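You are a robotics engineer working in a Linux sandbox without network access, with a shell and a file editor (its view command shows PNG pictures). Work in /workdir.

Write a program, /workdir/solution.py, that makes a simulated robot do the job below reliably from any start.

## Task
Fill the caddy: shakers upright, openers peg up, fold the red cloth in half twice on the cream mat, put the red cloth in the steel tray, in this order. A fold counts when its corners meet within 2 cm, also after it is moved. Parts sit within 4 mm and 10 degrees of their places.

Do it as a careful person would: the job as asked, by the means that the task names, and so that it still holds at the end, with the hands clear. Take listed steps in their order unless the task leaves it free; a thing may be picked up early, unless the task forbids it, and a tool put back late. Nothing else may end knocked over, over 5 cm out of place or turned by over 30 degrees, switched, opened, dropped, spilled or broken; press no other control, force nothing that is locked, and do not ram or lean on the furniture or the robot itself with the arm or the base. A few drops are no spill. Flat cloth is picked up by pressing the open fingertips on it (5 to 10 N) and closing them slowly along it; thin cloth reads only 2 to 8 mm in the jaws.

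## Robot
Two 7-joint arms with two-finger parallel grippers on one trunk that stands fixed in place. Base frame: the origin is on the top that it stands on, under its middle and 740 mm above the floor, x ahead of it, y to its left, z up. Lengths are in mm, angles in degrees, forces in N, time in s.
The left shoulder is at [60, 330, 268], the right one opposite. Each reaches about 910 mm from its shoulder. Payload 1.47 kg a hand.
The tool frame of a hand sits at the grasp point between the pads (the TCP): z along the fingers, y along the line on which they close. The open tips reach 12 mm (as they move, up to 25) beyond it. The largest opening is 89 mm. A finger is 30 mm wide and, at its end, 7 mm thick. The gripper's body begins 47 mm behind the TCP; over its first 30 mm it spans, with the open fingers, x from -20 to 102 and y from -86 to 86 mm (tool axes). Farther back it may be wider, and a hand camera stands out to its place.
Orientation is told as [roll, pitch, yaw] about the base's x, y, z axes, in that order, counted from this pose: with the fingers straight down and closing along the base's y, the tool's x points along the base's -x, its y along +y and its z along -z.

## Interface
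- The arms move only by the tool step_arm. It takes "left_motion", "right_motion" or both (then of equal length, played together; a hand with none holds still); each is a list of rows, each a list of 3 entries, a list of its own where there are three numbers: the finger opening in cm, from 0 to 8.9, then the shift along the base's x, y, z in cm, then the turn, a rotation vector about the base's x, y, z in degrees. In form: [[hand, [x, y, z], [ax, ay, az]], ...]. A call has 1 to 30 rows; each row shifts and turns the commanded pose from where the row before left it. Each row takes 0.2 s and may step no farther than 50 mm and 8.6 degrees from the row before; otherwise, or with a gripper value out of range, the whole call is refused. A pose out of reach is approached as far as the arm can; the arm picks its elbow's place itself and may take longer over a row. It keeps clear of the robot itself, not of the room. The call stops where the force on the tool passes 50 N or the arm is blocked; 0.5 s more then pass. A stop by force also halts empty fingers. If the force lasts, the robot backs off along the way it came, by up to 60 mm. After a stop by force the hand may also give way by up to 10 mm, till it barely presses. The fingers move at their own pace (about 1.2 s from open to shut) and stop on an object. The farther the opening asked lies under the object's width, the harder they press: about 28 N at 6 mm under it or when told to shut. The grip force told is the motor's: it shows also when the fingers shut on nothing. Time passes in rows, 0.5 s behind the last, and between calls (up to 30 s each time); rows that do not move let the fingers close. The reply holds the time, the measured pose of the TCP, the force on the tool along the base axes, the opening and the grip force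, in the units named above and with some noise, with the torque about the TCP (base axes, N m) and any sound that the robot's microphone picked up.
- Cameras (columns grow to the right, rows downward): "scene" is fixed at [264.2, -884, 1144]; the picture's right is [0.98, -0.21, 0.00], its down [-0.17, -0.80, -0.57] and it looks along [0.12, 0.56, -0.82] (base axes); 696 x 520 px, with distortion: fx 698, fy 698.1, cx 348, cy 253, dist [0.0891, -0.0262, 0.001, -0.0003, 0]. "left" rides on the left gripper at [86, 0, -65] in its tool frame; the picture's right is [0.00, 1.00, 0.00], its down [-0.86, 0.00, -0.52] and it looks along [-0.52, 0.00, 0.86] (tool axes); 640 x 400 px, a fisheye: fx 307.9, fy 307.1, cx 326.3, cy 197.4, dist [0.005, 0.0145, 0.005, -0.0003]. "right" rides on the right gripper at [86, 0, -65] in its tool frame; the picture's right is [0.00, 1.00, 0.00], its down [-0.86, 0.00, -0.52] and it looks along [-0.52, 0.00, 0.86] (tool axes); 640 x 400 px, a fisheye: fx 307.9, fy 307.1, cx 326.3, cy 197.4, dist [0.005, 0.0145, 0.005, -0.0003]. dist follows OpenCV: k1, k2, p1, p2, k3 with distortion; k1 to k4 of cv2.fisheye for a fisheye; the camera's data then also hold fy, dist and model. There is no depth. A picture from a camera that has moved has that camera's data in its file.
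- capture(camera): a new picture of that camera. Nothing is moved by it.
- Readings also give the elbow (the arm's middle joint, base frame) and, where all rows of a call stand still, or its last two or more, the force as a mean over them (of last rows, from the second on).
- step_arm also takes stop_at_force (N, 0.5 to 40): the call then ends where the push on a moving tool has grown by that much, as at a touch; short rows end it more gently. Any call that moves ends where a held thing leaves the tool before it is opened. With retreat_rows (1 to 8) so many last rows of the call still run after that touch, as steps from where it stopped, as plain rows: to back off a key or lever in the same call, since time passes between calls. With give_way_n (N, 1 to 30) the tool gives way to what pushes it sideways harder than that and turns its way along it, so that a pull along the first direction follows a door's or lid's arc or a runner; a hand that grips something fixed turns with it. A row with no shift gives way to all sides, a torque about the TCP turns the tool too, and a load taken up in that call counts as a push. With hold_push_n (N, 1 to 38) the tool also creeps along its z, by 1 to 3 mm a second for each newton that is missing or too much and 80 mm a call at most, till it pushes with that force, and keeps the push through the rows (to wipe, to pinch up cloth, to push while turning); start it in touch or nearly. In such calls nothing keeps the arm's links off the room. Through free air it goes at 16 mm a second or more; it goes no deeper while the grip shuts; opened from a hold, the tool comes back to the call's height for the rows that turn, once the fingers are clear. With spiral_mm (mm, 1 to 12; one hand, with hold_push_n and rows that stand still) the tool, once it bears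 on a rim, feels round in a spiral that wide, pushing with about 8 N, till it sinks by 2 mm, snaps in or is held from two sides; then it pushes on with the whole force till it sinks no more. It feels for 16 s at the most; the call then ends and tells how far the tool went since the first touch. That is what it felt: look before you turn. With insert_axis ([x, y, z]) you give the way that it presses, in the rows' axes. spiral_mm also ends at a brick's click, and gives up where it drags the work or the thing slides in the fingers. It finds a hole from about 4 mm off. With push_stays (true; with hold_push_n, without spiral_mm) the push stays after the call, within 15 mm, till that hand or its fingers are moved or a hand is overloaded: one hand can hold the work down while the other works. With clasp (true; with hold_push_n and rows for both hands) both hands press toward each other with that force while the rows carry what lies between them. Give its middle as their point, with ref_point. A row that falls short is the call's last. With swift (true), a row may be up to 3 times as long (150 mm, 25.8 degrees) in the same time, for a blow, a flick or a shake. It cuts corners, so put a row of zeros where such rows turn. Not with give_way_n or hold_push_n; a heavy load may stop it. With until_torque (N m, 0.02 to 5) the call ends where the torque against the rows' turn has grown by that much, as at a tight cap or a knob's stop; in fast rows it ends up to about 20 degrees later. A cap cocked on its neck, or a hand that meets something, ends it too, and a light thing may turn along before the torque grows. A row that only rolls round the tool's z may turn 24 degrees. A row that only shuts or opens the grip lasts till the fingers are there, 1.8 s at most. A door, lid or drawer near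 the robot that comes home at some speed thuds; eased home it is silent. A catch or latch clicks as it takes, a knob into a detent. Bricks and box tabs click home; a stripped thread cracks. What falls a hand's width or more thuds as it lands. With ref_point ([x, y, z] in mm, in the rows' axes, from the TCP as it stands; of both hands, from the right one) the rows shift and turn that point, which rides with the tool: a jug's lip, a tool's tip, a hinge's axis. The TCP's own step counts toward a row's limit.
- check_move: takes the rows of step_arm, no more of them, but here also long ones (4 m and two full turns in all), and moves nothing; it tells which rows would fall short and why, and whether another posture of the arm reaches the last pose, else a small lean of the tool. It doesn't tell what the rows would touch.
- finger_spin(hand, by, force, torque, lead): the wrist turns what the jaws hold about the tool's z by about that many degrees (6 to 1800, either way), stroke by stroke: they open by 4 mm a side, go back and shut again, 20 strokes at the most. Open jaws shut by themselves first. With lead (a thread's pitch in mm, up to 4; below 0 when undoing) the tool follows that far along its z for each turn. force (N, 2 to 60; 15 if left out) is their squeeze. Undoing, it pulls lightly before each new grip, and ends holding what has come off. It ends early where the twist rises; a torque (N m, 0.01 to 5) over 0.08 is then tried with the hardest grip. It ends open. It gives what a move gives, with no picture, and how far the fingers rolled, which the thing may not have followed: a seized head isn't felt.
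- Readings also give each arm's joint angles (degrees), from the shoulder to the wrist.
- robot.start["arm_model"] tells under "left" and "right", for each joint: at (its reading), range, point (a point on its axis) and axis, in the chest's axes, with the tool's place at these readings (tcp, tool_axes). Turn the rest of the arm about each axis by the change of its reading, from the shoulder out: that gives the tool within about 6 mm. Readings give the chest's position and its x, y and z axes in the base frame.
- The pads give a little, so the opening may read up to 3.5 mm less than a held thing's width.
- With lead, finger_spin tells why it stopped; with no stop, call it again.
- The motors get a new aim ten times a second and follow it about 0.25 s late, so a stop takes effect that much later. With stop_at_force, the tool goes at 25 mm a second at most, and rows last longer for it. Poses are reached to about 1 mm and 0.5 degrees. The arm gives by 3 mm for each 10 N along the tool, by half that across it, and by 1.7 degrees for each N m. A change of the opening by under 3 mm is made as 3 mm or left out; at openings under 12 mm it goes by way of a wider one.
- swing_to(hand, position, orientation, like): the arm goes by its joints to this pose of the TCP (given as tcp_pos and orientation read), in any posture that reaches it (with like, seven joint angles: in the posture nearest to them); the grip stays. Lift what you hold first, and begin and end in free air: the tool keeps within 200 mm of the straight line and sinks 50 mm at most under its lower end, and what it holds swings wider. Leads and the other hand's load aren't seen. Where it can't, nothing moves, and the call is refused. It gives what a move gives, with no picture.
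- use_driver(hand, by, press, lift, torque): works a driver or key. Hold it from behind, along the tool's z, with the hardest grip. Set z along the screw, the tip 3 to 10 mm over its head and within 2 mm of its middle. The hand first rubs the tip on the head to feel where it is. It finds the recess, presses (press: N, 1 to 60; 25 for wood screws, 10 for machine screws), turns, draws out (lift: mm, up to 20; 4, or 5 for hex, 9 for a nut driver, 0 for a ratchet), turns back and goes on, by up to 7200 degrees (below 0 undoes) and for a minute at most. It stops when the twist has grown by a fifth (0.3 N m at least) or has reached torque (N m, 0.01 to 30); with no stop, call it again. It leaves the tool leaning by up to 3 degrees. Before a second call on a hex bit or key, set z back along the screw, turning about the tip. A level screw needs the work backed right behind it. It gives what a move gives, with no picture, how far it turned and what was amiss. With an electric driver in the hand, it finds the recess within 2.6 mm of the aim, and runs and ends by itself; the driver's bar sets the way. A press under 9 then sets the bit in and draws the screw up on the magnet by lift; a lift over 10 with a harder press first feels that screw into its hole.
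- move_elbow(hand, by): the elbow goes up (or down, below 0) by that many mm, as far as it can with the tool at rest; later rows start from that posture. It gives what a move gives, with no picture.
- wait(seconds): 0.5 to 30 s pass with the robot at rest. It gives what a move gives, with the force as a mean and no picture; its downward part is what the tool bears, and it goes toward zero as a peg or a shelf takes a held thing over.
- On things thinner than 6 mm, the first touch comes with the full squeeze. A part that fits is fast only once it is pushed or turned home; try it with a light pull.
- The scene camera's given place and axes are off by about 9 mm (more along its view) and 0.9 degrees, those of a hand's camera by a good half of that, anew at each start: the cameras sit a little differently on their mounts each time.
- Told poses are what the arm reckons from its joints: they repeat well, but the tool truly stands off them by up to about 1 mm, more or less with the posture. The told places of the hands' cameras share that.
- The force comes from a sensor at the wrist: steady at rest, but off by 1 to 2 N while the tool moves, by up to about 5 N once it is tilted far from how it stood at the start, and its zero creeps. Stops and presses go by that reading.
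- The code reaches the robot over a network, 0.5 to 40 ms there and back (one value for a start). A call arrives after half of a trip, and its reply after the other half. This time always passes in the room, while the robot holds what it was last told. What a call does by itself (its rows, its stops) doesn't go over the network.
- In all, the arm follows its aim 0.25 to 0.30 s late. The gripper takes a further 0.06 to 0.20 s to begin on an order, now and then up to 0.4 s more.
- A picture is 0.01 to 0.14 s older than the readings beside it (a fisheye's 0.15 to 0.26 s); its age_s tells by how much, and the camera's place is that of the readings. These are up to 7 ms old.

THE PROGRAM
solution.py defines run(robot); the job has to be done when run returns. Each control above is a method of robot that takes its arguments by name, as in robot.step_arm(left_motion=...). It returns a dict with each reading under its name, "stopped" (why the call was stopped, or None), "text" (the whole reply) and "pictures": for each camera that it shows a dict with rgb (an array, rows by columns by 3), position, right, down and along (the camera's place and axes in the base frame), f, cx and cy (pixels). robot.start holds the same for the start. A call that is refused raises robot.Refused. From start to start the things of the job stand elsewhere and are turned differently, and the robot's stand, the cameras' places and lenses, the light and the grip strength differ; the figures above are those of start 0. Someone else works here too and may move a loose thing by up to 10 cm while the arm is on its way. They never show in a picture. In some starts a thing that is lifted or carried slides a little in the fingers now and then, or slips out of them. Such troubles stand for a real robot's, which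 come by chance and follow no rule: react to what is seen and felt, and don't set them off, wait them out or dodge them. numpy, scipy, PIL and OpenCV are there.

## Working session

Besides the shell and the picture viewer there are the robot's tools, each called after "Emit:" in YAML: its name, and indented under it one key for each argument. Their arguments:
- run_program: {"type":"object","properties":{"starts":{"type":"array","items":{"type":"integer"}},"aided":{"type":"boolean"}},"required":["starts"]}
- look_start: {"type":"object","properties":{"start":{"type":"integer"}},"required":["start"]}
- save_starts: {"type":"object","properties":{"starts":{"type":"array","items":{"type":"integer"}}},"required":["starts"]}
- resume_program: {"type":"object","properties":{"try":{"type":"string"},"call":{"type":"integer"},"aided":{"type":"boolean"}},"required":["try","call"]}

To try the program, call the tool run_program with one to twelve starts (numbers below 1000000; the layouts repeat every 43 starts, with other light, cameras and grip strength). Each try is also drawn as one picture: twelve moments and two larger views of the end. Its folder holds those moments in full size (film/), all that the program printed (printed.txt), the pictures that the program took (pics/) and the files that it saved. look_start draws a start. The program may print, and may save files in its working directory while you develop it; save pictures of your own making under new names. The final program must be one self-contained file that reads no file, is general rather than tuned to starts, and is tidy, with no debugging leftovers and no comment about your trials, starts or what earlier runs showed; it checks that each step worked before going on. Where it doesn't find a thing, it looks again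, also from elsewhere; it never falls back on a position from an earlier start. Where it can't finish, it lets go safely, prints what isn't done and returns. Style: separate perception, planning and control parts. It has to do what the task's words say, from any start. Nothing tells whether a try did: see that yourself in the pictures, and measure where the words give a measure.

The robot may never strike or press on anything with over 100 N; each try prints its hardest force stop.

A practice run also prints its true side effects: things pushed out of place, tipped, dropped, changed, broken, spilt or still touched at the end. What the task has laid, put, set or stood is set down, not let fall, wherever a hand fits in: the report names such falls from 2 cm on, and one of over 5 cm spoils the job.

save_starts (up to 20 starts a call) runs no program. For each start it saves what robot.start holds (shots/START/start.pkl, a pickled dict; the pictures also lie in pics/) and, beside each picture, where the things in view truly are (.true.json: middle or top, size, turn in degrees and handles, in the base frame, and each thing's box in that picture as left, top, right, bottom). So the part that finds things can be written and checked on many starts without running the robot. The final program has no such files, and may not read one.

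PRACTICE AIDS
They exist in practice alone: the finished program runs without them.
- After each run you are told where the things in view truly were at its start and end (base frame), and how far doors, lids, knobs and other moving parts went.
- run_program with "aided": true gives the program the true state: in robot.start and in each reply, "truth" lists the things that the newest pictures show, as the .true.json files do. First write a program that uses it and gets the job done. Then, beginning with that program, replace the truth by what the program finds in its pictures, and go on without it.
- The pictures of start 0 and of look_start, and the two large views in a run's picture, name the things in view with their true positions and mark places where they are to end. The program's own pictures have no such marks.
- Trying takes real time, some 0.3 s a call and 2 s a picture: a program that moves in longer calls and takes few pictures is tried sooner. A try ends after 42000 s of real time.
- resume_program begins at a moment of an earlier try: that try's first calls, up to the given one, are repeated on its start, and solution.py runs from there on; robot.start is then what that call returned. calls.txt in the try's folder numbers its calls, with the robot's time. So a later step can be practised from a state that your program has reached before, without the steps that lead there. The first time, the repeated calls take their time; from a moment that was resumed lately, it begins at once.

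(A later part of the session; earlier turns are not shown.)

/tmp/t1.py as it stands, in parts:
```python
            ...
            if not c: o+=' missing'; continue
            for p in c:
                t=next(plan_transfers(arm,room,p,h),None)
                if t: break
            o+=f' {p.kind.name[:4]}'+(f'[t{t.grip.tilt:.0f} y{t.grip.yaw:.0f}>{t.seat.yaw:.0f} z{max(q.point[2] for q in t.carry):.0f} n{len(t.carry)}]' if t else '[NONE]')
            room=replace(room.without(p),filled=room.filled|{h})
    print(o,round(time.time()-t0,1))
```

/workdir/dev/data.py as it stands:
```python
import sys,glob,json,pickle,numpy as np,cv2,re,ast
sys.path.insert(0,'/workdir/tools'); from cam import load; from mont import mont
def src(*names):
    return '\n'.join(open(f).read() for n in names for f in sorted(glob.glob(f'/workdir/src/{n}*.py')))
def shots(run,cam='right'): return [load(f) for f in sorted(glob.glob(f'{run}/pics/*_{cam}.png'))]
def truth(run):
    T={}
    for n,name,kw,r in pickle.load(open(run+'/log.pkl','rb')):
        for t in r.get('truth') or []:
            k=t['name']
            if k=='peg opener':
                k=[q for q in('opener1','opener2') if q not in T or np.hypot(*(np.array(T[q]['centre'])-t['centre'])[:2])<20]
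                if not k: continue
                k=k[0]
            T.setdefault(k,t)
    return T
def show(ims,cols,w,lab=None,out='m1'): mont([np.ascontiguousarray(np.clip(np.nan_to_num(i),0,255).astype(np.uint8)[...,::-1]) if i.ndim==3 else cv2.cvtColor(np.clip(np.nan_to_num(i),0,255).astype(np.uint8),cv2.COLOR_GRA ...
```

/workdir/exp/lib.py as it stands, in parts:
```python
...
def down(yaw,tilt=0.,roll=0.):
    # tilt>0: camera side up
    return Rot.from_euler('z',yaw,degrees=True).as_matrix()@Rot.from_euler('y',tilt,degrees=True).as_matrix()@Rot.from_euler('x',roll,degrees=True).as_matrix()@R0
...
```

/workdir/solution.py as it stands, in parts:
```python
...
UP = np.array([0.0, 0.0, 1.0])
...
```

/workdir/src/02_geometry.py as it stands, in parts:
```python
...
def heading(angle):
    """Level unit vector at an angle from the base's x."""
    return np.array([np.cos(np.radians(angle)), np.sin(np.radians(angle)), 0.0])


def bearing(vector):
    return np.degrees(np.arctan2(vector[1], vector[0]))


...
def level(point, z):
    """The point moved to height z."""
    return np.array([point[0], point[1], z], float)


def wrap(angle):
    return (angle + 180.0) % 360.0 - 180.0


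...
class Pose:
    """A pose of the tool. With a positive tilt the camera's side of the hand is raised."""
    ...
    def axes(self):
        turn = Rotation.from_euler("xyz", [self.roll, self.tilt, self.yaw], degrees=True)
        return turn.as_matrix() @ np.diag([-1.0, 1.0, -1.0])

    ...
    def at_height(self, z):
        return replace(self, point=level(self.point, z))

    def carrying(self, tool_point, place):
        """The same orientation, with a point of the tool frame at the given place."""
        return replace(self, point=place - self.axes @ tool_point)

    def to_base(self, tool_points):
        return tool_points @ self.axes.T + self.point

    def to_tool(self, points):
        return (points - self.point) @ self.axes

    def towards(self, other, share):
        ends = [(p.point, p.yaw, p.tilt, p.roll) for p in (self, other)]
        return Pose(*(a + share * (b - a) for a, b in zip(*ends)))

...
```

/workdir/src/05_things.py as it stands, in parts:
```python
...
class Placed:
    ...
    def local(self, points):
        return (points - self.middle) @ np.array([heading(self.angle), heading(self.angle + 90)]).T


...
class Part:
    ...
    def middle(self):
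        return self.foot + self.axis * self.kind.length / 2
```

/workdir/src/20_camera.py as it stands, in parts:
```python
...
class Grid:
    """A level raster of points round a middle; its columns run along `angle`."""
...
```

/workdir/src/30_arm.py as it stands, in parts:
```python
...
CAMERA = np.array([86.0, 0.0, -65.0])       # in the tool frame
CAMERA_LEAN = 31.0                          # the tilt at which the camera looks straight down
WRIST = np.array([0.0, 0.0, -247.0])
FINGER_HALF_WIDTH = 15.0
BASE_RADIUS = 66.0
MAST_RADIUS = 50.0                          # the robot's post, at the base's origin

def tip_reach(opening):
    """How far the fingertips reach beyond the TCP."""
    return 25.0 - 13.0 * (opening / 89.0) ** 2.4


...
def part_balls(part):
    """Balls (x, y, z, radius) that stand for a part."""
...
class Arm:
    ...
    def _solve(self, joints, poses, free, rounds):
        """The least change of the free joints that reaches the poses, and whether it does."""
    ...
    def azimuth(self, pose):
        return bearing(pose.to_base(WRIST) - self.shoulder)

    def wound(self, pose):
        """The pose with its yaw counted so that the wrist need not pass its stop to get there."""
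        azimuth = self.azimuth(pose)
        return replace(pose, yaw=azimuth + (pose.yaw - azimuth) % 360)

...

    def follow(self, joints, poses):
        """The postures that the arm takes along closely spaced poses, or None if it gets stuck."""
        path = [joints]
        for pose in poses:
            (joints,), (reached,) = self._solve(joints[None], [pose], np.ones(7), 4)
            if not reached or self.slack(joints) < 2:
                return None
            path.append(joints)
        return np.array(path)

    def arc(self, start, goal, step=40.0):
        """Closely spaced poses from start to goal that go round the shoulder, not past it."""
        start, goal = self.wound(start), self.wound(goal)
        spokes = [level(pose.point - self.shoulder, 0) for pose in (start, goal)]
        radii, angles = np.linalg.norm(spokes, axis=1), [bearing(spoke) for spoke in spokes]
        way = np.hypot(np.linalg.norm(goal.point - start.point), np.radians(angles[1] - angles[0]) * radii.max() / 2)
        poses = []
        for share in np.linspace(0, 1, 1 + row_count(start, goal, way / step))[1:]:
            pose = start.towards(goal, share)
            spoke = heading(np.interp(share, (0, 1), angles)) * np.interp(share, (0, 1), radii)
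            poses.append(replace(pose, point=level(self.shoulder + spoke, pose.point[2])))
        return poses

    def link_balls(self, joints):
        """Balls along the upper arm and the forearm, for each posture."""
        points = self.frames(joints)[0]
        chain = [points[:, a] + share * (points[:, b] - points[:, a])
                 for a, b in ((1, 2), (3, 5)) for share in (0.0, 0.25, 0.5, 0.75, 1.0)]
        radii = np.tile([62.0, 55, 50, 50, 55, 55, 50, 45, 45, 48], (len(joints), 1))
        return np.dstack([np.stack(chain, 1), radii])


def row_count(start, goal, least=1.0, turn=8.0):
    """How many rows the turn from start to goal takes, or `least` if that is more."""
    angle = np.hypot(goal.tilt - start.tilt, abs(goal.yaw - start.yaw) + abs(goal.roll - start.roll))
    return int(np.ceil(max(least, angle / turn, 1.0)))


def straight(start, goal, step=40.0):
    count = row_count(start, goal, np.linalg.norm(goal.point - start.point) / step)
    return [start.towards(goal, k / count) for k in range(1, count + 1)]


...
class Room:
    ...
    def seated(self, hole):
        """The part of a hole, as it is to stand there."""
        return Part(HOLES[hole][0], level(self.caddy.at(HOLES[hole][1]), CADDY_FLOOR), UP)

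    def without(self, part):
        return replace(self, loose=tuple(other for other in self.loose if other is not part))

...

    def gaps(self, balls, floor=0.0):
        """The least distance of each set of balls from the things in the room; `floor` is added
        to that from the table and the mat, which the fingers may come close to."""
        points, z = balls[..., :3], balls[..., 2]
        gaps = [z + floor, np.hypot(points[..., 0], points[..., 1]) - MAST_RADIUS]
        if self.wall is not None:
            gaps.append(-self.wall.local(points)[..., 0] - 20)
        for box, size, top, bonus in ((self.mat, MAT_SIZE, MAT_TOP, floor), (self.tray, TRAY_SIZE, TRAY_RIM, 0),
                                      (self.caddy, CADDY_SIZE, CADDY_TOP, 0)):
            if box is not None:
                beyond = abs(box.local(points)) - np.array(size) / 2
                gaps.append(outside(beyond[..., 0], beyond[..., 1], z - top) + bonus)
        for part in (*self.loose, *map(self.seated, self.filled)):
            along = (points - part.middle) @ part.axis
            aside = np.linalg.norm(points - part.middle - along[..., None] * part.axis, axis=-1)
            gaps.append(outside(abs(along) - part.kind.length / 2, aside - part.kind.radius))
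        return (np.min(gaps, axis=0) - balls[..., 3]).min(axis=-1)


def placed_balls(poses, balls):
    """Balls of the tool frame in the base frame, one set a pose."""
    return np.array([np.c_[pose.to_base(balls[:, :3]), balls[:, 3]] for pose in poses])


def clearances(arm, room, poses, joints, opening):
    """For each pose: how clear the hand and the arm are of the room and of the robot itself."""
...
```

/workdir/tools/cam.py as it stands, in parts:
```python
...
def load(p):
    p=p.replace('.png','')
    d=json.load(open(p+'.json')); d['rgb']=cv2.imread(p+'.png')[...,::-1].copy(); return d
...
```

```bash
cd /workdir; python3 - <<'E'
import json
for s in (0,5):
  for t in json.load(open(f'shots/{s}/pics/000_scene.true.json'))['things']: print({k:v for k,v in t.items() if k!='box'})
E
python3 - <<'E'
import pickle,numpy as np
L=[];R=[]
for s in range(60):
    d=pickle.load(open(f'/workdir/shots/{s}/start.pkl','rb')); L.append(d['left_tcp_pos']+d['left_orientation']); R.append(d['right_tcp_pos']+d['right_orientation'])
for a in (L,R): a=np.array(a); print(a.min(0),a.max(0), ((a[:,0]+a[:,1])/2**.5).max())
print(np.array(L)[:43,:3].round().astype(int).tolist())
print(np.array(R)[:43,:3].round().astype(int).tolist())
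E
cat /tmp/p3.py; ls runs/010_start43 runs/010_start43/pics
```

```text
{'name': 'stall caddy', 'centre': [351.0, -336.0, 16.0], 'size': [260.0, 66.0, 32.0], 'yaw': 4.0, 'tilt': 0, 'foot_top_z': [0.0, 32.0]}
{'name': 'salt shaker', 'centre': [154.0, -274.0, 37.0], 'size': [36.0, 36.0, 74.0], 'yaw': -149.0, 'tilt': 0, 'foot_top_z': [0.0, 74.0]}
{'name': 'peg opener', 'centre': [370.0, -247.0, 9.0], 'size': [20.0, 20.0, 82.0], 'yaw': -87.0, 'tilt': 90, 'foot_top_z': [-4.0, 22.0]}
{'name': 'mint shaker', 'centre': [161.0, -161.0, 37.0], 'size': [29.0, 29.0, 74.0], 'yaw': 70.0, 'tilt': 0, 'foot_top_z': [0.0, 74.0]}
{'name': 'peg opener', 'centre': [403.0, -177.0, 9.0], 'size': [20.0, 20.0, 82.0], 'yaw': -82.0, 'tilt': 90, 'foot_top_z': [-4.0, 22.0]}
{'name': 'spice shaker', 'centre': [289.0, -251.0, 37.0], 'size': [46.0, 46.0, 74.0], 'yaw': -92.0, 'tilt': 0, 'foot_top_z': [0.0, 74.0]}
{'name': 'red cloth', 'centre': [421.0, 21.0, 5.0], 'corners': [[605.0, -123.0, 5.0], [611.0, 159.0, 5.0], [228.0, 172.0, 5.0], [223.0, -110.0, 6.0]], 'top_z': 7.0, 'own_corners': [[228.0, 172.0, 5.0], [223.0, -110.0, 6.0], [605.0, -123.0, 5.0], [611.0, 159.0, 5.0]], 'lies_open': 1.0}
{'name': 'cream mat', 'top': [429.0, 30.0, 4.0], 'size': [320.0, 434.0], 'yaw': -90.0}
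{'name': 'tray', 'top': [640.0, -266.0, 4.0], 'size': [264.0, 204.0], 'yaw': -3.0}
{'name': 'steel tray', 'centre': [640.0, -266.0, 10.0], 'size': [270.0, 210.0, 20.0], 'yaw': -3.0, 'tilt': 0, 'foot_top_z': [0.0, 20.0]}
{'name': 'stall caddy', 'centre': [278.0, -395.0, 16.0], 'size': [260.0, 66.0, 32.0], 'yaw': 0.0, 'tilt': 0, 'foot_top_z': [0.0, 32.0]}
{'name': 'salt shaker', 'centre': [130.0, -250.0, 37.0], 'size': [36.0, 36.0, 74.0], 'yaw': 118.0, 'tilt': 0, 'foot_top_z': [0.0, 74.0]}
{'name': 'peg opener', 'centre': [213.0, -218.0, 9.0], 'size': [20.0, 20.0, 82.0], 'yaw': -86.0, 'tilt': 90, 'foot_top_z': [-4.0, 22.0]}
{'name': 'mint shaker', 'centre': [313.0, -308.0, 37.0], 'size': [29.0, 29.0, 74.0], 'yaw': -99.0, 'tilt': 0, 'foot_top_z': [0.0, 74.0]}
{'name': 'peg opener', 'centre': [383.0, -227.0, 9.0], 'size': [20.0, 20.0, 82.0], 'yaw': -86.0, 'tilt': 90, 'foot_top_z': [-4.0, 22.0]}
{'name': 'spice shaker', 'centre': [376.0, -291.0, 37.0], 'size': [46.0, 46.0, 74.0], 'yaw': -57.0, 'tilt': 0, 'foot_top_z': [0.0, 74.0]}
{'name': 'red cloth', 'centre': [387.0, -27.0, 5.0], 'corners': [[572.0, -171.0, 5.0], [577.0, 111.0, 5.0], [194.0, 124.0, 5.0], [189.0, -159.0, 6.0]], 'top_z': 7.0, 'own_corners': [[194.0, 124.0, 5.0], [189.0, -159.0, 6.0], [572.0, -171.0, 5.0], [577.0, 111.0, 5.0]], 'lies_open': 1.0}
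{'name': 'cream mat', 'top': [379.0, -20.0, 4.0], 'size': [320.0, 434.0], 'yaw': -90.0}
{'name': 'tray', 'top': [586.0, -312.0, 4.0], 'size': [264.0, 204.0], 'yaw': 1.0}
{'name': 'steel tray', 'centre': [586.0, -312.0, 10.0], 'size': [270.0, 210.0, 20.0], 'yaw': 1.0, 'tilt': 0, 'foot_top_z': [0.0, 20.0]}
[ 3.827e+02 -6.620e+01  2.248e+02 -3.000e-01 -2.000e-01 -1.000e-01] [5.567e+02 8.300e+01 3.545e+02 1.000e-01 1.000e-01 3.000e-01] 431.6886899143872
[ 6.810e+01 -7.309e+02  2.160e+02 -2.000e-01 -2.000e-01 -2.000e-01] [ 5.496e+02 -2.638e+02  3.548e+02  3.000e-01  1.000e-01  1.000e-01] 155.42207050480314
[[460, 48, 225], [463, 8, 326], [463, -3, 250], [490, 12, 348], [509, 17, 264], [386, -66, 308], [391, -28, 310], [462, 11, 262], [462, 16, 253], [462, -23, 292], [462, 30, 352], [557, 20, 274], [461, -30, 256], [384, 79, 352], [462, 33, 258], [463, 7, 302], [463, -16, 349], [497, 2, 305], [463, -11, 340], [496, 19, 292], [489, 75, 225], [461, -41, 252], [389, -44, 323], [462, -32, 324], [458, 68, 256], [390, -36, 333], [528, 83, 352], [499, -24, 316], [462, 15, 285], [462, -22, 267], [390, 44, 329], [463, -6, 305], [460, 51, 225], [497, -16, 284], [463, 5, 266], [461, -37, 225], [389, 47, 311], [389, 47, 286], [463, -5, 324], [388, -51, 325], [462, 0, 354], [463, -9, 325], [522, 26, 330]]
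[[420, -438, 350], [368, -357, 335], [402, -498, 306], [433, -481, 307], [452, -391, 291], [364, -471, 332], [549, -330, 311], [414, -479, 349], [346, -307, 341], [462, -447, 304], [388, -440, 304], [468, -424, 254], [420, -497, 306], [356, -295, 335], [550, -330, 257], [380, -380, 310], [360, -291, 322], [420, -457, 273], [385, -512, 330], [408, -369, 270], [448, -482, 301], [434, -330, 252], [69, -731, 281], [431, -478, 246], [381, -319, 347], [450, -456, 263], [381, -264, 314], [442, -371, 257], [392, -470, 326], [68, -730, 255], [379, -410, 289], [461, -367, 250], [453, -452, 294], [402, -350, 262], [389, -443, 352], [460, -444, 284], [347, -307, 348], [418, -392, 313], [463, -442, 259], [438, -495, 342], [347, -307, 334], [68, -731, 304], [363, -286, 322]]
import sys,time; sys.path.insert(0,'/workdir/dev')
from data import *
exec(src('0','2'))
exec(open('/tmp/p2.py').read().split('A=[]')[0].split("M=pickle")[1].split('\n',1)[1])
M=pickle.load(open('/tmp/mounts.pkl','rb')); A=[]
for run in M:
    S=shots(run); T=truth(run); P=[Picture(s,*M[run]) for s in S]; V=[P[1],P[2],P[6]]
    e=lambda b,t:(np.round((b.middle-t.get('centre',t.get('top')))[:2],1).tolist(),round(float(wrap(b.angle-t['yaw'])),1)) if b else None
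    c=find_caddy(V); f,q=fit_caddy([P[7]],c); p=P[7]; H=holes(p,f); E=[]
    for sg in(-1,1):
        off=np.linspace(126,134,65); pr=f.at(sg*off[None]+0*np.arange(9)[:,None],np.linspace(-24,24,9)[:,None]+0*off); v=p.share(['wood'],pr).mean(0); E.append(sg*np.interp(-(v[0]+v[-1])/2,-v,off))
    k=260/(E[1]-E[0]); A.append(np.c_[(H[:,0]-np.mean(E))*k,H[:,2]*k])
    print(run[-2:],'mat',e(find_sheet(V,['cream','cloth'],MAT_SIZE,4),T['cream mat']),'tray',e(find_sheet(V,['steel'],TRAY_SIZE,18),T['steel tray']),'caddy',e(c,T['stall caddy']),round(q,2),np.round(E,1))
print(np.nanmedian(A,0).round(2).tolist())
runs/010_start43:
calls.txt
film
film.png
log.pkl
out.txt
pics
printed.txt
solution.py

runs/010_start43/pics:
000_left.json
000_left.png
000_right.json
000_right.png
000_scene.json
000_scene.png
003_right.json
003_right.png
005_right.json
005_right.png
008_right.json
008_right.png
010_right.json
010_right.png
013_right.json
013_right.png
015_right.json
015_right.png
018_right.json
018_right.png
020_right.json
020_right.png
026_right.json
026_right.png
028_right.json
028_right.png
034_right.json
034_right.png
036_right.json
036_right.png
042_right.json
042_right.png
044_left.json
044_left.png
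047_left.json
047_left.png
049_left.json
049_left.png
```

```bash
cd /workdir; python3 - <<'E'
s=open('src/30_arm.py').read()
old=s[s.index('    def wound(self, pose):'):s.index('    def follow(self')]
new='''    def wound(self, pose, joints):
        """The pose with its yaw counted in whole turns as the wrist stands in that posture."""
        expected = self.azimuth(pose) + 180 - self.sense * joints[6]
        return replace(pose, yaw=expected + wrap(pose.yaw - expected))

    def postures(self, poses, swing=0.0):
        """The elbow-up postures for the poses and their slack, which is -1 out of reach.
        `swing` is the angle of the third joint, which leans the elbow aside."""
        seeds = np.array([[self.sense * self.azimuth(p) - swing, -15, swing, 135, 0, 60,
                           self.sense * wrap(180 + self.azimuth(p) - p.yaw)] for p in poses])
        joints, reached = self._solve(seeds, poses, np.array([1.0, 1, 0, 1, 1, 1, 1]), 30)
        joints[:, 6] = wrap(joints[:, 6])
        return joints, np.where(reached, self.slack(joints), -1.0)

'''
s=s.replace(old,new)
old=s[s.index('    def follow(self'):s.index('    def link_balls')]
new='''    def follow(self, joints, poses):
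        """The postures that the arm takes along closely spaced poses, as far as it gets."""
        path = []
        for pose in poses:
            (joints,), (reached,) = self._solve(joints[None], [pose], np.ones(7), 4)
            if not reached or self.slack(joints) < 2:
                break
            path.append(joints)
        return np.array(path)

    def arc(self, start, goal, step=40.0):
        """Closely spaced poses from start to goal on which the wrist goes round the shoulder."""
        spokes = [level(pose.to_base(WRIST) - self.shoulder, 0) for pose in (start, goal)]
        radii, angles = np.linalg.norm(spokes, axis=1), [bearing(spoke) for spoke in spokes]

        def at(share):
            pose = start.towards(goal, share)
            spoke = heading(np.interp(share, (0, 1), angles)) * np.interp(share, (0, 1), radii)
            return pose.carrying(WRIST, self.shoulder + spoke).at_height(pose.point[2])

        length = np.linalg.norm(np.diff([at(share).point for share in np.linspace(0, 1, 9)], axis=0), axis=1).sum()
        return [at(share) for share in np.linspace(0, 1, 1 + row_count(start, goal, length / step))[1:]]

'''
s=s.replace(old,new)
open('src/30_arm.py','w').write(s)
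E
cat > src/35_plan.py <<'E'


# ---------------------------------------------------------------- planning: ways, looks and parts

HOVER = 165.0            # height of the TCP from which a part is measured and approached
ENTRY = 12.0             # height of a carried part's foot over the caddy before it goes in
SWINGS = (0.0, 25.0, -25.0)


def ranked(arm, room, poses, opening, costs, least_gap=1.0, swing=0.0):
    """The usable poses as (cost, pose, joints), with tight places and strained postures last."""
    joints, slack = arm.postures(poses, swing)
    gaps = clearances(arm, room, poses, joints, opening)
    strain = np.maximum(25 - slack, 0) / 8 + np.maximum(20 - abs(joints[:, 5]), 0) / 5 + abs(swing) / 25
    costs = np.array(costs) + strain + abs(joints[:, 4]) / 60 + abs(joints[:, 6]) / 200 + np.maximum(16 - gaps, 0) / 3
    return [(costs[i], arm.wound(poses[i], joints[i]), joints[i]) for i in np.argsort(costs)
            if slack[i] > 4 and gaps[i] >= least_gap]


def passable(arm, room, joints, way, opening, least_gap=1.0):
    """The posture at the end of a way that the arm can follow without touching anything, or None."""
    path = arm.follow(joints, way)
    if len(path) == len(way) and clearances(arm, room, way, path, opening).min() >= least_gap:
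        return path[-1]
    return None


def plan_travel(arm, room, start, joints, goal, opening):
    """A way through the free air to a pose: up, round the shoulder and down. None if there is none."""
    for rise in (0, 60, 130):
        ends = [pose.at_height(max(pose.point[2], HOVER + rise)) for pose in (start, goal)]
        way = straight(start, ends[0]) + arm.arc(*ends) + straight(ends[1], goal)
        postures, slack = arm.postures(way)
        if passable(arm, room, joints, way, opening) is not None or (
                slack.min() > 2 and clearances(arm, room, way, postures, opening).min() >= 1.0):
            return way
    return None


def plan_looks(arm, room, target, distance, slant=0.0, yaws=range(0, 360, 15)):
    """Poses from which the camera sees the target, best at `slant` degrees from straight above."""
    poses, costs = [], []
    for yaw, lean in itertools.product(yaws, (0, 15, 30, 45)):
        place = target + distance * (np.cos(np.radians(lean)) * UP - np.sin(np.radians(lean)) * heading(yaw))
        for aim in (0, 15):
            pose = Pose(place, yaw, CAMERA_LEAN - lean - aim).carrying(CAMERA, place)
            if pose.point[2] >= HOVER - 25:
                poses.append(pose)
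                costs.append(abs(lean - slant) / 12 + aim / 40)
    return [choice[1:] for choice in ranked(arm, room, poses, WIDEST, costs, 15.0)] if poses else []


@dataclass(frozen=True)
class Transfer:
    """How a part gets to its goal. `joints` is the posture over the grip."""
    grip: Pose
    joints: np.ndarray
    opening: float
    seat: Pose           # with the part at its goal


def grip_on(part, yaw, tilt):
    """The pose that grips an upright part by its upper half, or a lying one near its head."""
    kind, reach = part.kind, tip_reach(2 * part.kind.radius)
    pose = Pose(part.foot, yaw, tilt)
    if part.upright:
        return pose.carrying(UP * (reach - 13), part.foot + UP * (kind.length - 21))
    # The fingers' lowest corner ends under the part's axis, and the corner nearest to its foot
    # far enough from the foot to stay above the caddy.
    corners = np.array([[x, 0.0, reach] for x in (-FINGER_HALF_WIDTH, FINGER_HALF_WIDTH)]) @ pose.axes.T
    along = CADDY_TOP - CADDY_FLOOR + 1.5 - (corners @ part.axis).min()
    return pose.moved(part.axis * along - UP * (min(kind.radius - 2, 12.0) + corners[:, 2].min()))


def grip_choices(part, goal):
    """Ways to hold a part, as (cost, tilt and yaws at the grip, tilt and yaws at the goal)."""
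    any_yaw, angle = np.arange(0, 360, 10), bearing(part.axis)
    if part.upright:
        return [(abs(tilt) / 12, tilt, any_yaw, tilt, any_yaw) for tilt in (0, -12, -22, -32, 15)]
    if goal.upright:
        return ([(abs(tilt + 25) / 10, tilt, [angle + 180], tilt + 90, any_yaw) for tilt in (-15, -20, -25, -30)]
                + [(3.0, tilt, [angle], tilt - 90, any_yaw) for tilt in (55, 62)])
    return [(abs(tilt) / 12, tilt, [angle + turn], tilt, [bearing(goal.axis) + turn])
            for tilt in (0, -20, 20) for turn in (0, 180)]


def plan_carry(arm, room, part, grip, joints, seat):
    """The lowest clear way from the grip to just over the seat, or None."""
    load = part_balls(part)
    load[:, :3] = grip.to_tool(load[:, :3])
    entry = seat.moved(UP * (CADDY_TOP - CADDY_FLOOR + ENTRY))
    for rise in (0, 25, 50, 80):
        height = max(entry.point[2], grip.point[2] + 40) + rise
        lift = straight(grip, grip.at_height(height), 25.0)
        way = lift + arm.arc(lift[-1], entry.at_height(height))
        way += straight(way[-1], entry) if height > entry.point[2] + 1 else []
        if room.gaps(placed_balls(way[len(lift) - 1:], load)).min() >= ENTRY - 3 and passable(
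                arm, room, joints, way + straight(entry, seat), 2 * part.kind.radius) is not None:
            return way
    return None


def plan_seats(arm, room, goal, foot, tilt, yaws):
    """Poses, as (cost, pose), that hold a part at its goal; `foot` is its foot in the tool frame."""
    turn = room.caddy.angle if goal.upright else 0.0
    seats = [Pose(goal.foot, yaw + turn, tilt).carrying(foot, goal.foot) for yaw in yaws]
    found = {}
    for swing in SWINGS:
        for cost, seat, _ in ranked(arm, room, seats, 2 * goal.kind.radius + 10, [0] * len(seats), swing=swing):
            found.setdefault(round(seat.yaw), (cost, seat))
    return sorted(found.values(), key=lambda choice: choice[0])[:10]


def plan_transfer(arm, room, part, goal):
    """The best way to bring a part to a goal, or None."""
    others = room.without(part)
    opening = 2 * part.kind.radius + (24 if part.upright else 14)
    pairs = []
    for cost, tilt, yaws, seat_tilt, seat_yaws in grip_choices(part, goal):
        grips = [grip_on(part, yaw, tilt) for yaw in yaws]
        starts = ranked(arm, others, grips, opening, [cost] * len(grips))[:10]
        ends = plan_seats(arm, others, goal, grips[0].to_tool(part.foot), seat_tilt, seat_yaws) if starts else []
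        pairs += [(a + b + abs(grip.yaw - seat.yaw) / 150, grip, seat)
                  for (a, grip, _), (b, seat) in itertools.product(starts, ends)]
    for (_, grip, seat), swing in itertools.product(sorted(pairs, key=lambda pair: pair[0])[:30], SWINGS):
        hover = grip.at_height(HOVER)
        (joints,), (slack,) = arm.postures([hover], swing)
        if slack > 4 and abs(arm.wound(hover, joints).yaw - hover.yaw) < 1:
            lowered = passable(arm, others, joints, [hover, *straight(hover, grip, 25.0)], opening)
            if lowered is not None and plan_carry(arm, others, part, grip, lowered, seat) is not None:
                return Transfer(grip, joints, opening, seat)
    return None


def plan_shunt(arm, room, part, goal):
    """A way to move an awkward part to a free place from which it can reach its goal, or None."""
    others = room.without(part)
    places = Grid(room.caddy.at(0), (500, 500), 40.0, room.caddy.angle).points.reshape(-1, 3)
    for place in sorted(places, key=lambda place: np.linalg.norm(place - part.middle)):
        away = heading(bearing(place - arm.shoulder))
        moved = (Part(part.kind, level(place, 0), UP) if part.upright else
                 Part(part.kind, level(place, part.kind.radius) - away * part.kind.length / 2, away))
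        if (room.caddy.local(place)[1] * room.caddy.local(room.mat.middle)[1] > 0 and others.bare(moved)
                and plan_transfer(arm, others, moved, goal) is not None):
            transfer = plan_transfer(arm, room, part, moved)
            if transfer is not None:
                return transfer, moved
    return None
E
python3 - <<'E'
s=open('/workdir/src/30_arm.py').read()
s=s.replace("FINGER_HALF_WIDTH = 15.0\n","FINGER_HALF_WIDTH = 15.0\nWIDEST = 89.0                               # opening of the fingers\n").replace("(opening / 89.0)","(opening / WIDEST)")
s=s.replace('''    def gaps(self, balls''','''    def bare(self, part):
        """Whether a part would rest on the bare table there, with room round it."""
        balls = part_balls(part)
        return self.gaps(balls * (1, 1, 0, 1) + (0, 0, 10, 0), floor=50.0) > 20 and (
            (abs(self.mat.local(balls[:, :3])) > np.array(MAT_SIZE) / 2 + 8).any(axis=1).all())

    def gaps(self, balls''')
open('/workdir/src/30_arm.py','w').write(s)
s=open('/tmp/t1.py').read()
s=s[:s.index("            for p in c:")]+'''            for p in c:
                t=plan_transfer(arm,room,p,room.seated(h))
                if t: break
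            sh=''
            if not t:
                r=plan_shunt(arm,room,p,room.seated(h))
                if r: t=r[0]; sh=f'SHUNT{r[1].middle.round()}'
            o+=f' {p.kind.name[:4]}'+(f'[{sh}t{t.grip.tilt:.0f} y{t.grip.yaw:.0f}>{t.seat.yaw:.0f} s{t.joints[2]:.0f}]' if t else '[NONE]')
            room=replace(room.without(p),filled=room.filled|{h})
    print(o,round(time.time()-t0,1))
'''
open('/tmp/t1.py','w').write(s)
E
python3 /tmp/t1.py $(seq 0 42)
```

```text
0: salt[t-32 y220>184 s0] mint[t-12 y240>184 s0] spic[t0 y190>184 s0] open[t-25 y183>284 s25] open[t-25 y188>284 s0] 1.9
1: salt[t-22 y210>187 s0] mint[t0 y190>187 s0] spic[t-22 y240>187 s0] open[t-25 y178>77 s-25] open[t-25 y177>77 s0] 2.1
2: salt[t-22 y250>166 s0] mint[t-12 y180>166 s0] spic[t0 y180>176 s0] open[t-30 y153>76 s0] open[t-25 y179>276 s0] 2.1
3: salt[t-32 y240>173 s0] mint[t-12 y200>183 s0] spic[t0 y190>183 s0] open[t-25 y188>283 s0] open[t-25 y173>83 s0] 1.9
4: salt[t0 y170>163 s0] mint[t0 y180>173 s0] spic[t0 y180>183 s0] open[t-25 y224>303 s0] open[t-25 y226>303 s0] 2.0
5: salt[t-32 y220>150 s0] mint[t-12 y180>170 s0] spic[t0 y170>170 s0] open[t-25 y184>260 s0] open[t-25 y184>270 s0] 1.6
6: spic[t-22 y180>147 s0] mint[t-22 y180>167 s0] salt[t-22 y190>167 s0] open[t-25 y199>277 s0] open[t-25 y176>267 s0] 1.8
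7: salt[t0 y170>166 s0] mint[t0 y170>176 s0] spic[t0 y190>186 s0] open[t-25 y222>306 s0] open[t-25 y220>306 s0] 2.0
8: salt[t-32 y230>180 s0] mint[t-22 y200>180 s0] spic[t0 y180>180 s0] open[t-25 y155>80 s25] open[t-25 y184>280 s0] 1.8
9: salt[t0 y180>175 s0] mint[t-12 y170>175 s0] spic[t0 y190>185 s0] open[t-25 y215>305 s0] open[t-25 y229>305 s0] 2.0
10: salt[t0 y160>161 s0] mint[t0 y180>181 s0] spic[t0 y190>191 s0] open[t-25 y230>311 s0] open[t-25 y226>311 s0] 2.9
11: salt[t-32 y250>179 s0] mint[t0 y180>179 s0] spic[t-12 y200>179 s0] open[t-30 y186>269 s0] open[t-25 y186>279 s0] 2.2
12: salt[t-22 y200>157 s0] mint[t0 y170>167 s0] spic[t0 y190>187 s0] open[t-25 y219>297 s25] open[t-25 y224>297 s0] 2.9
13: salt[t0 y180>175 s0] mint[t0 y180>185 s0] spic[t0 y180>185 s0] open[t-25 y225>305 s0] open[t-25 y216>305 s0] 2.8
14: salt[t-32 y240>186 s0] mint[t-12 y240>176 s0] spic[t-12 y200>186 s0] open[t-25 y182>276 s0] open[t-25 y158>76 s0] 2.6
15: salt[t-32 y220>178 s0] mint[t-22 y240>178 s0] spic[t0 y180>178 s0] open[t-25 y204>278 s0] open[t-25 y183>278 s0] 2.6
16: salt[t-22 y230>175 s0] mint[t-22 y260>185 s0] spic[t0 y190>185 s0] open[t-30 y152>85 s-25] open[t-25 y181>285 s0] 3.0
17: salt[t-32 y210>155 s0] mint[t0 y180>175 s0] spic[t-12 y250>175 s0] open[t-30 y158>85 s0] open[t-25 y181>275 s0] 1.6
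18: salt[t-32 y220>169 s0] mint[t-22 y210>169 s0] spic[t0 y180>179 s0] open[t-30 y157>79 s0] open[t-25 y177>279 s25] 1.8
19: salt[t0 y160>165 s0] mint[t-22 y150>175 s0] spic[t0 y190>185 s0] open[t-25 y211>305 s0] open[t-25 y231>305 s0] 1.8
20: salt[t-12 y180>177 s0] mint[t0 y180>177 s0] spic[t0 y170>177 s0] open[t-25 y229>307 s0] open[SHUNT[ 498. -237.   10.]t0 y192>192 s0] 2.3
21: salt[t-32 y250>160 s0] mint[t-12 y200>170 s0] spic[t-12 y190>170 s0] open[t-25 y182>280 s0] open[t-25 y183>270 s25] 2.5
22: spic[t-12 y150>139 s0] mint[t-22 y150>149 s0] salt[t0 y180>179 s0] open[t-25 y178>289 s-25] open[t-25 y184>269 s0] 2.4
23: spic[t0 y190>185 s0] mint[t0 y190>185 s0] salt[t0 y190>185 s0] open[t-15 y225>315 s-25] open[t-25 y228>325 s25] 3.3
24: salt[t0 y200>193 s0] mint[t-22 y180>183 s0] spic[t0 y200>193 s0] open[t-25 y238>303 s0] open[t-25 y221>303 s0] 1.8
25: salt[t-22 y190>163 s0] mint[t0 y170>173 s0] spic[t0 y180>183 s0] open[t-25 y223>303 s0] open[t-25 y221>303 s0] 2.4
26: salt[t-22 y210>179 s0] mint[t-22 y180>179 s0] spic[t0 y200>199 s0] open[t-25 y247>309 s0] open[t-25 y225>309 s0] 2.6
27: salt[t0 y170>165 s0] mint[t0 y150>155 s0] spic[t0 y190>185 s0] open[t-25 y236>305 s0] open[t-25 y224>305 s0] 3.2
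28: salt[t0 y160>161 s0] mint[t0 y180>181 s0] spic[t0 y190>191 s0] open[t-25 y228>301 s0] open[t-25 y226>301 s0] 3.1
29: spic[t-12 y170>149 s0] mint[t-12 y180>159 s0] salt[t-32 y210>169 s0] open[t-25 y169>259 s0] open[t-25 y178>269 s0] 2.2
30: salt[t-32 y240>191 s0] mint[t-32 y170>181 s0] spic[t0 y220>221 s0] open[t-25 y184>281 s0] open[t-25 y179>81 s0] 2.5
31: salt[t-32 y200>180 s0] mint[t-22 y230>190 s0] spic[t0 y190>190 s0] open[t-25 y179>80 s25] open[t-25 y186>280 s0] 2.7
32: salt[t-32 y260>178 s0] mint[t-12 y200>178 s0] spic[t0 y190>188 s0] open[t-30 y170>88 s25] open[t-25 y189>278 s0] 2.1
33: salt[t-32 y220>173 s0] mint[t-12 y200>183 s0] spic[t0 y180>183 s0] open[t-30 y163>93 s0] open[t-25 y175>83 s0] 2.6
34: spic[t0 y170>168 s0] mint[t-12 y160>158 s0] salt[t0 y180>178 s0] open[t-25 y229>318 s25] open[t-25 y225>318 s0] 2.5
35: salt[t-32 y230>186 s0] mint[t-22 y240>186 s0] spic[t0 y200>196 s0] open[t-25 y181>276 s0] open[t-25 y182>276 s25] 2.0
36: salt[t0 y180>175 s0] mint[t0 y170>175 s0] spic[t0 y190>185 s0] open[t-25 y217>305 s0] open[t-25 y222>305 s0] 1.9
37: salt[t-22 y220>180 s0] mint[t-12 y190>180 s0] spic[t0 y190>190 s0] open[t-25 y171>80 s-25] open[t-25 y173>80 s0] 2.0
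38: salt[t-32 y240>180 s0] mint[t0 y180>180 s0] spic[t-12 y200>180 s0] open[t-25 y189>280 s25] open[t-25 y181>280 s0] 1.8
39: spic[t-22 y200>166 s0] mint[t-22 y190>176 s0] salt[t-22 y240>176 s0] open[t-25 y179>266 s0] open[t-25 y181>276 s0] 1.6
40: salt[t-32 y220>174 s0] mint[t0 y190>184 s0] spic[t-22 y200>194 s0] open[t-25 y215>304 s25] open[t-25 y217>304 s0] 1.5
41: salt[t-32 y120>146 s0] mint[t-22 y210>156 s0] spic[t0 y170>166 s0] open[t-25 y178>256 s0] open[t-25 y181>266 s0] 1.5
42: salt[t-22 y220>182 s0] mint[t-22 y240>182 s0] spic[t0 y190>182 s0] open[t-25 y168>82 s-25] open[t-25 y179>82 s0] 2.0
```

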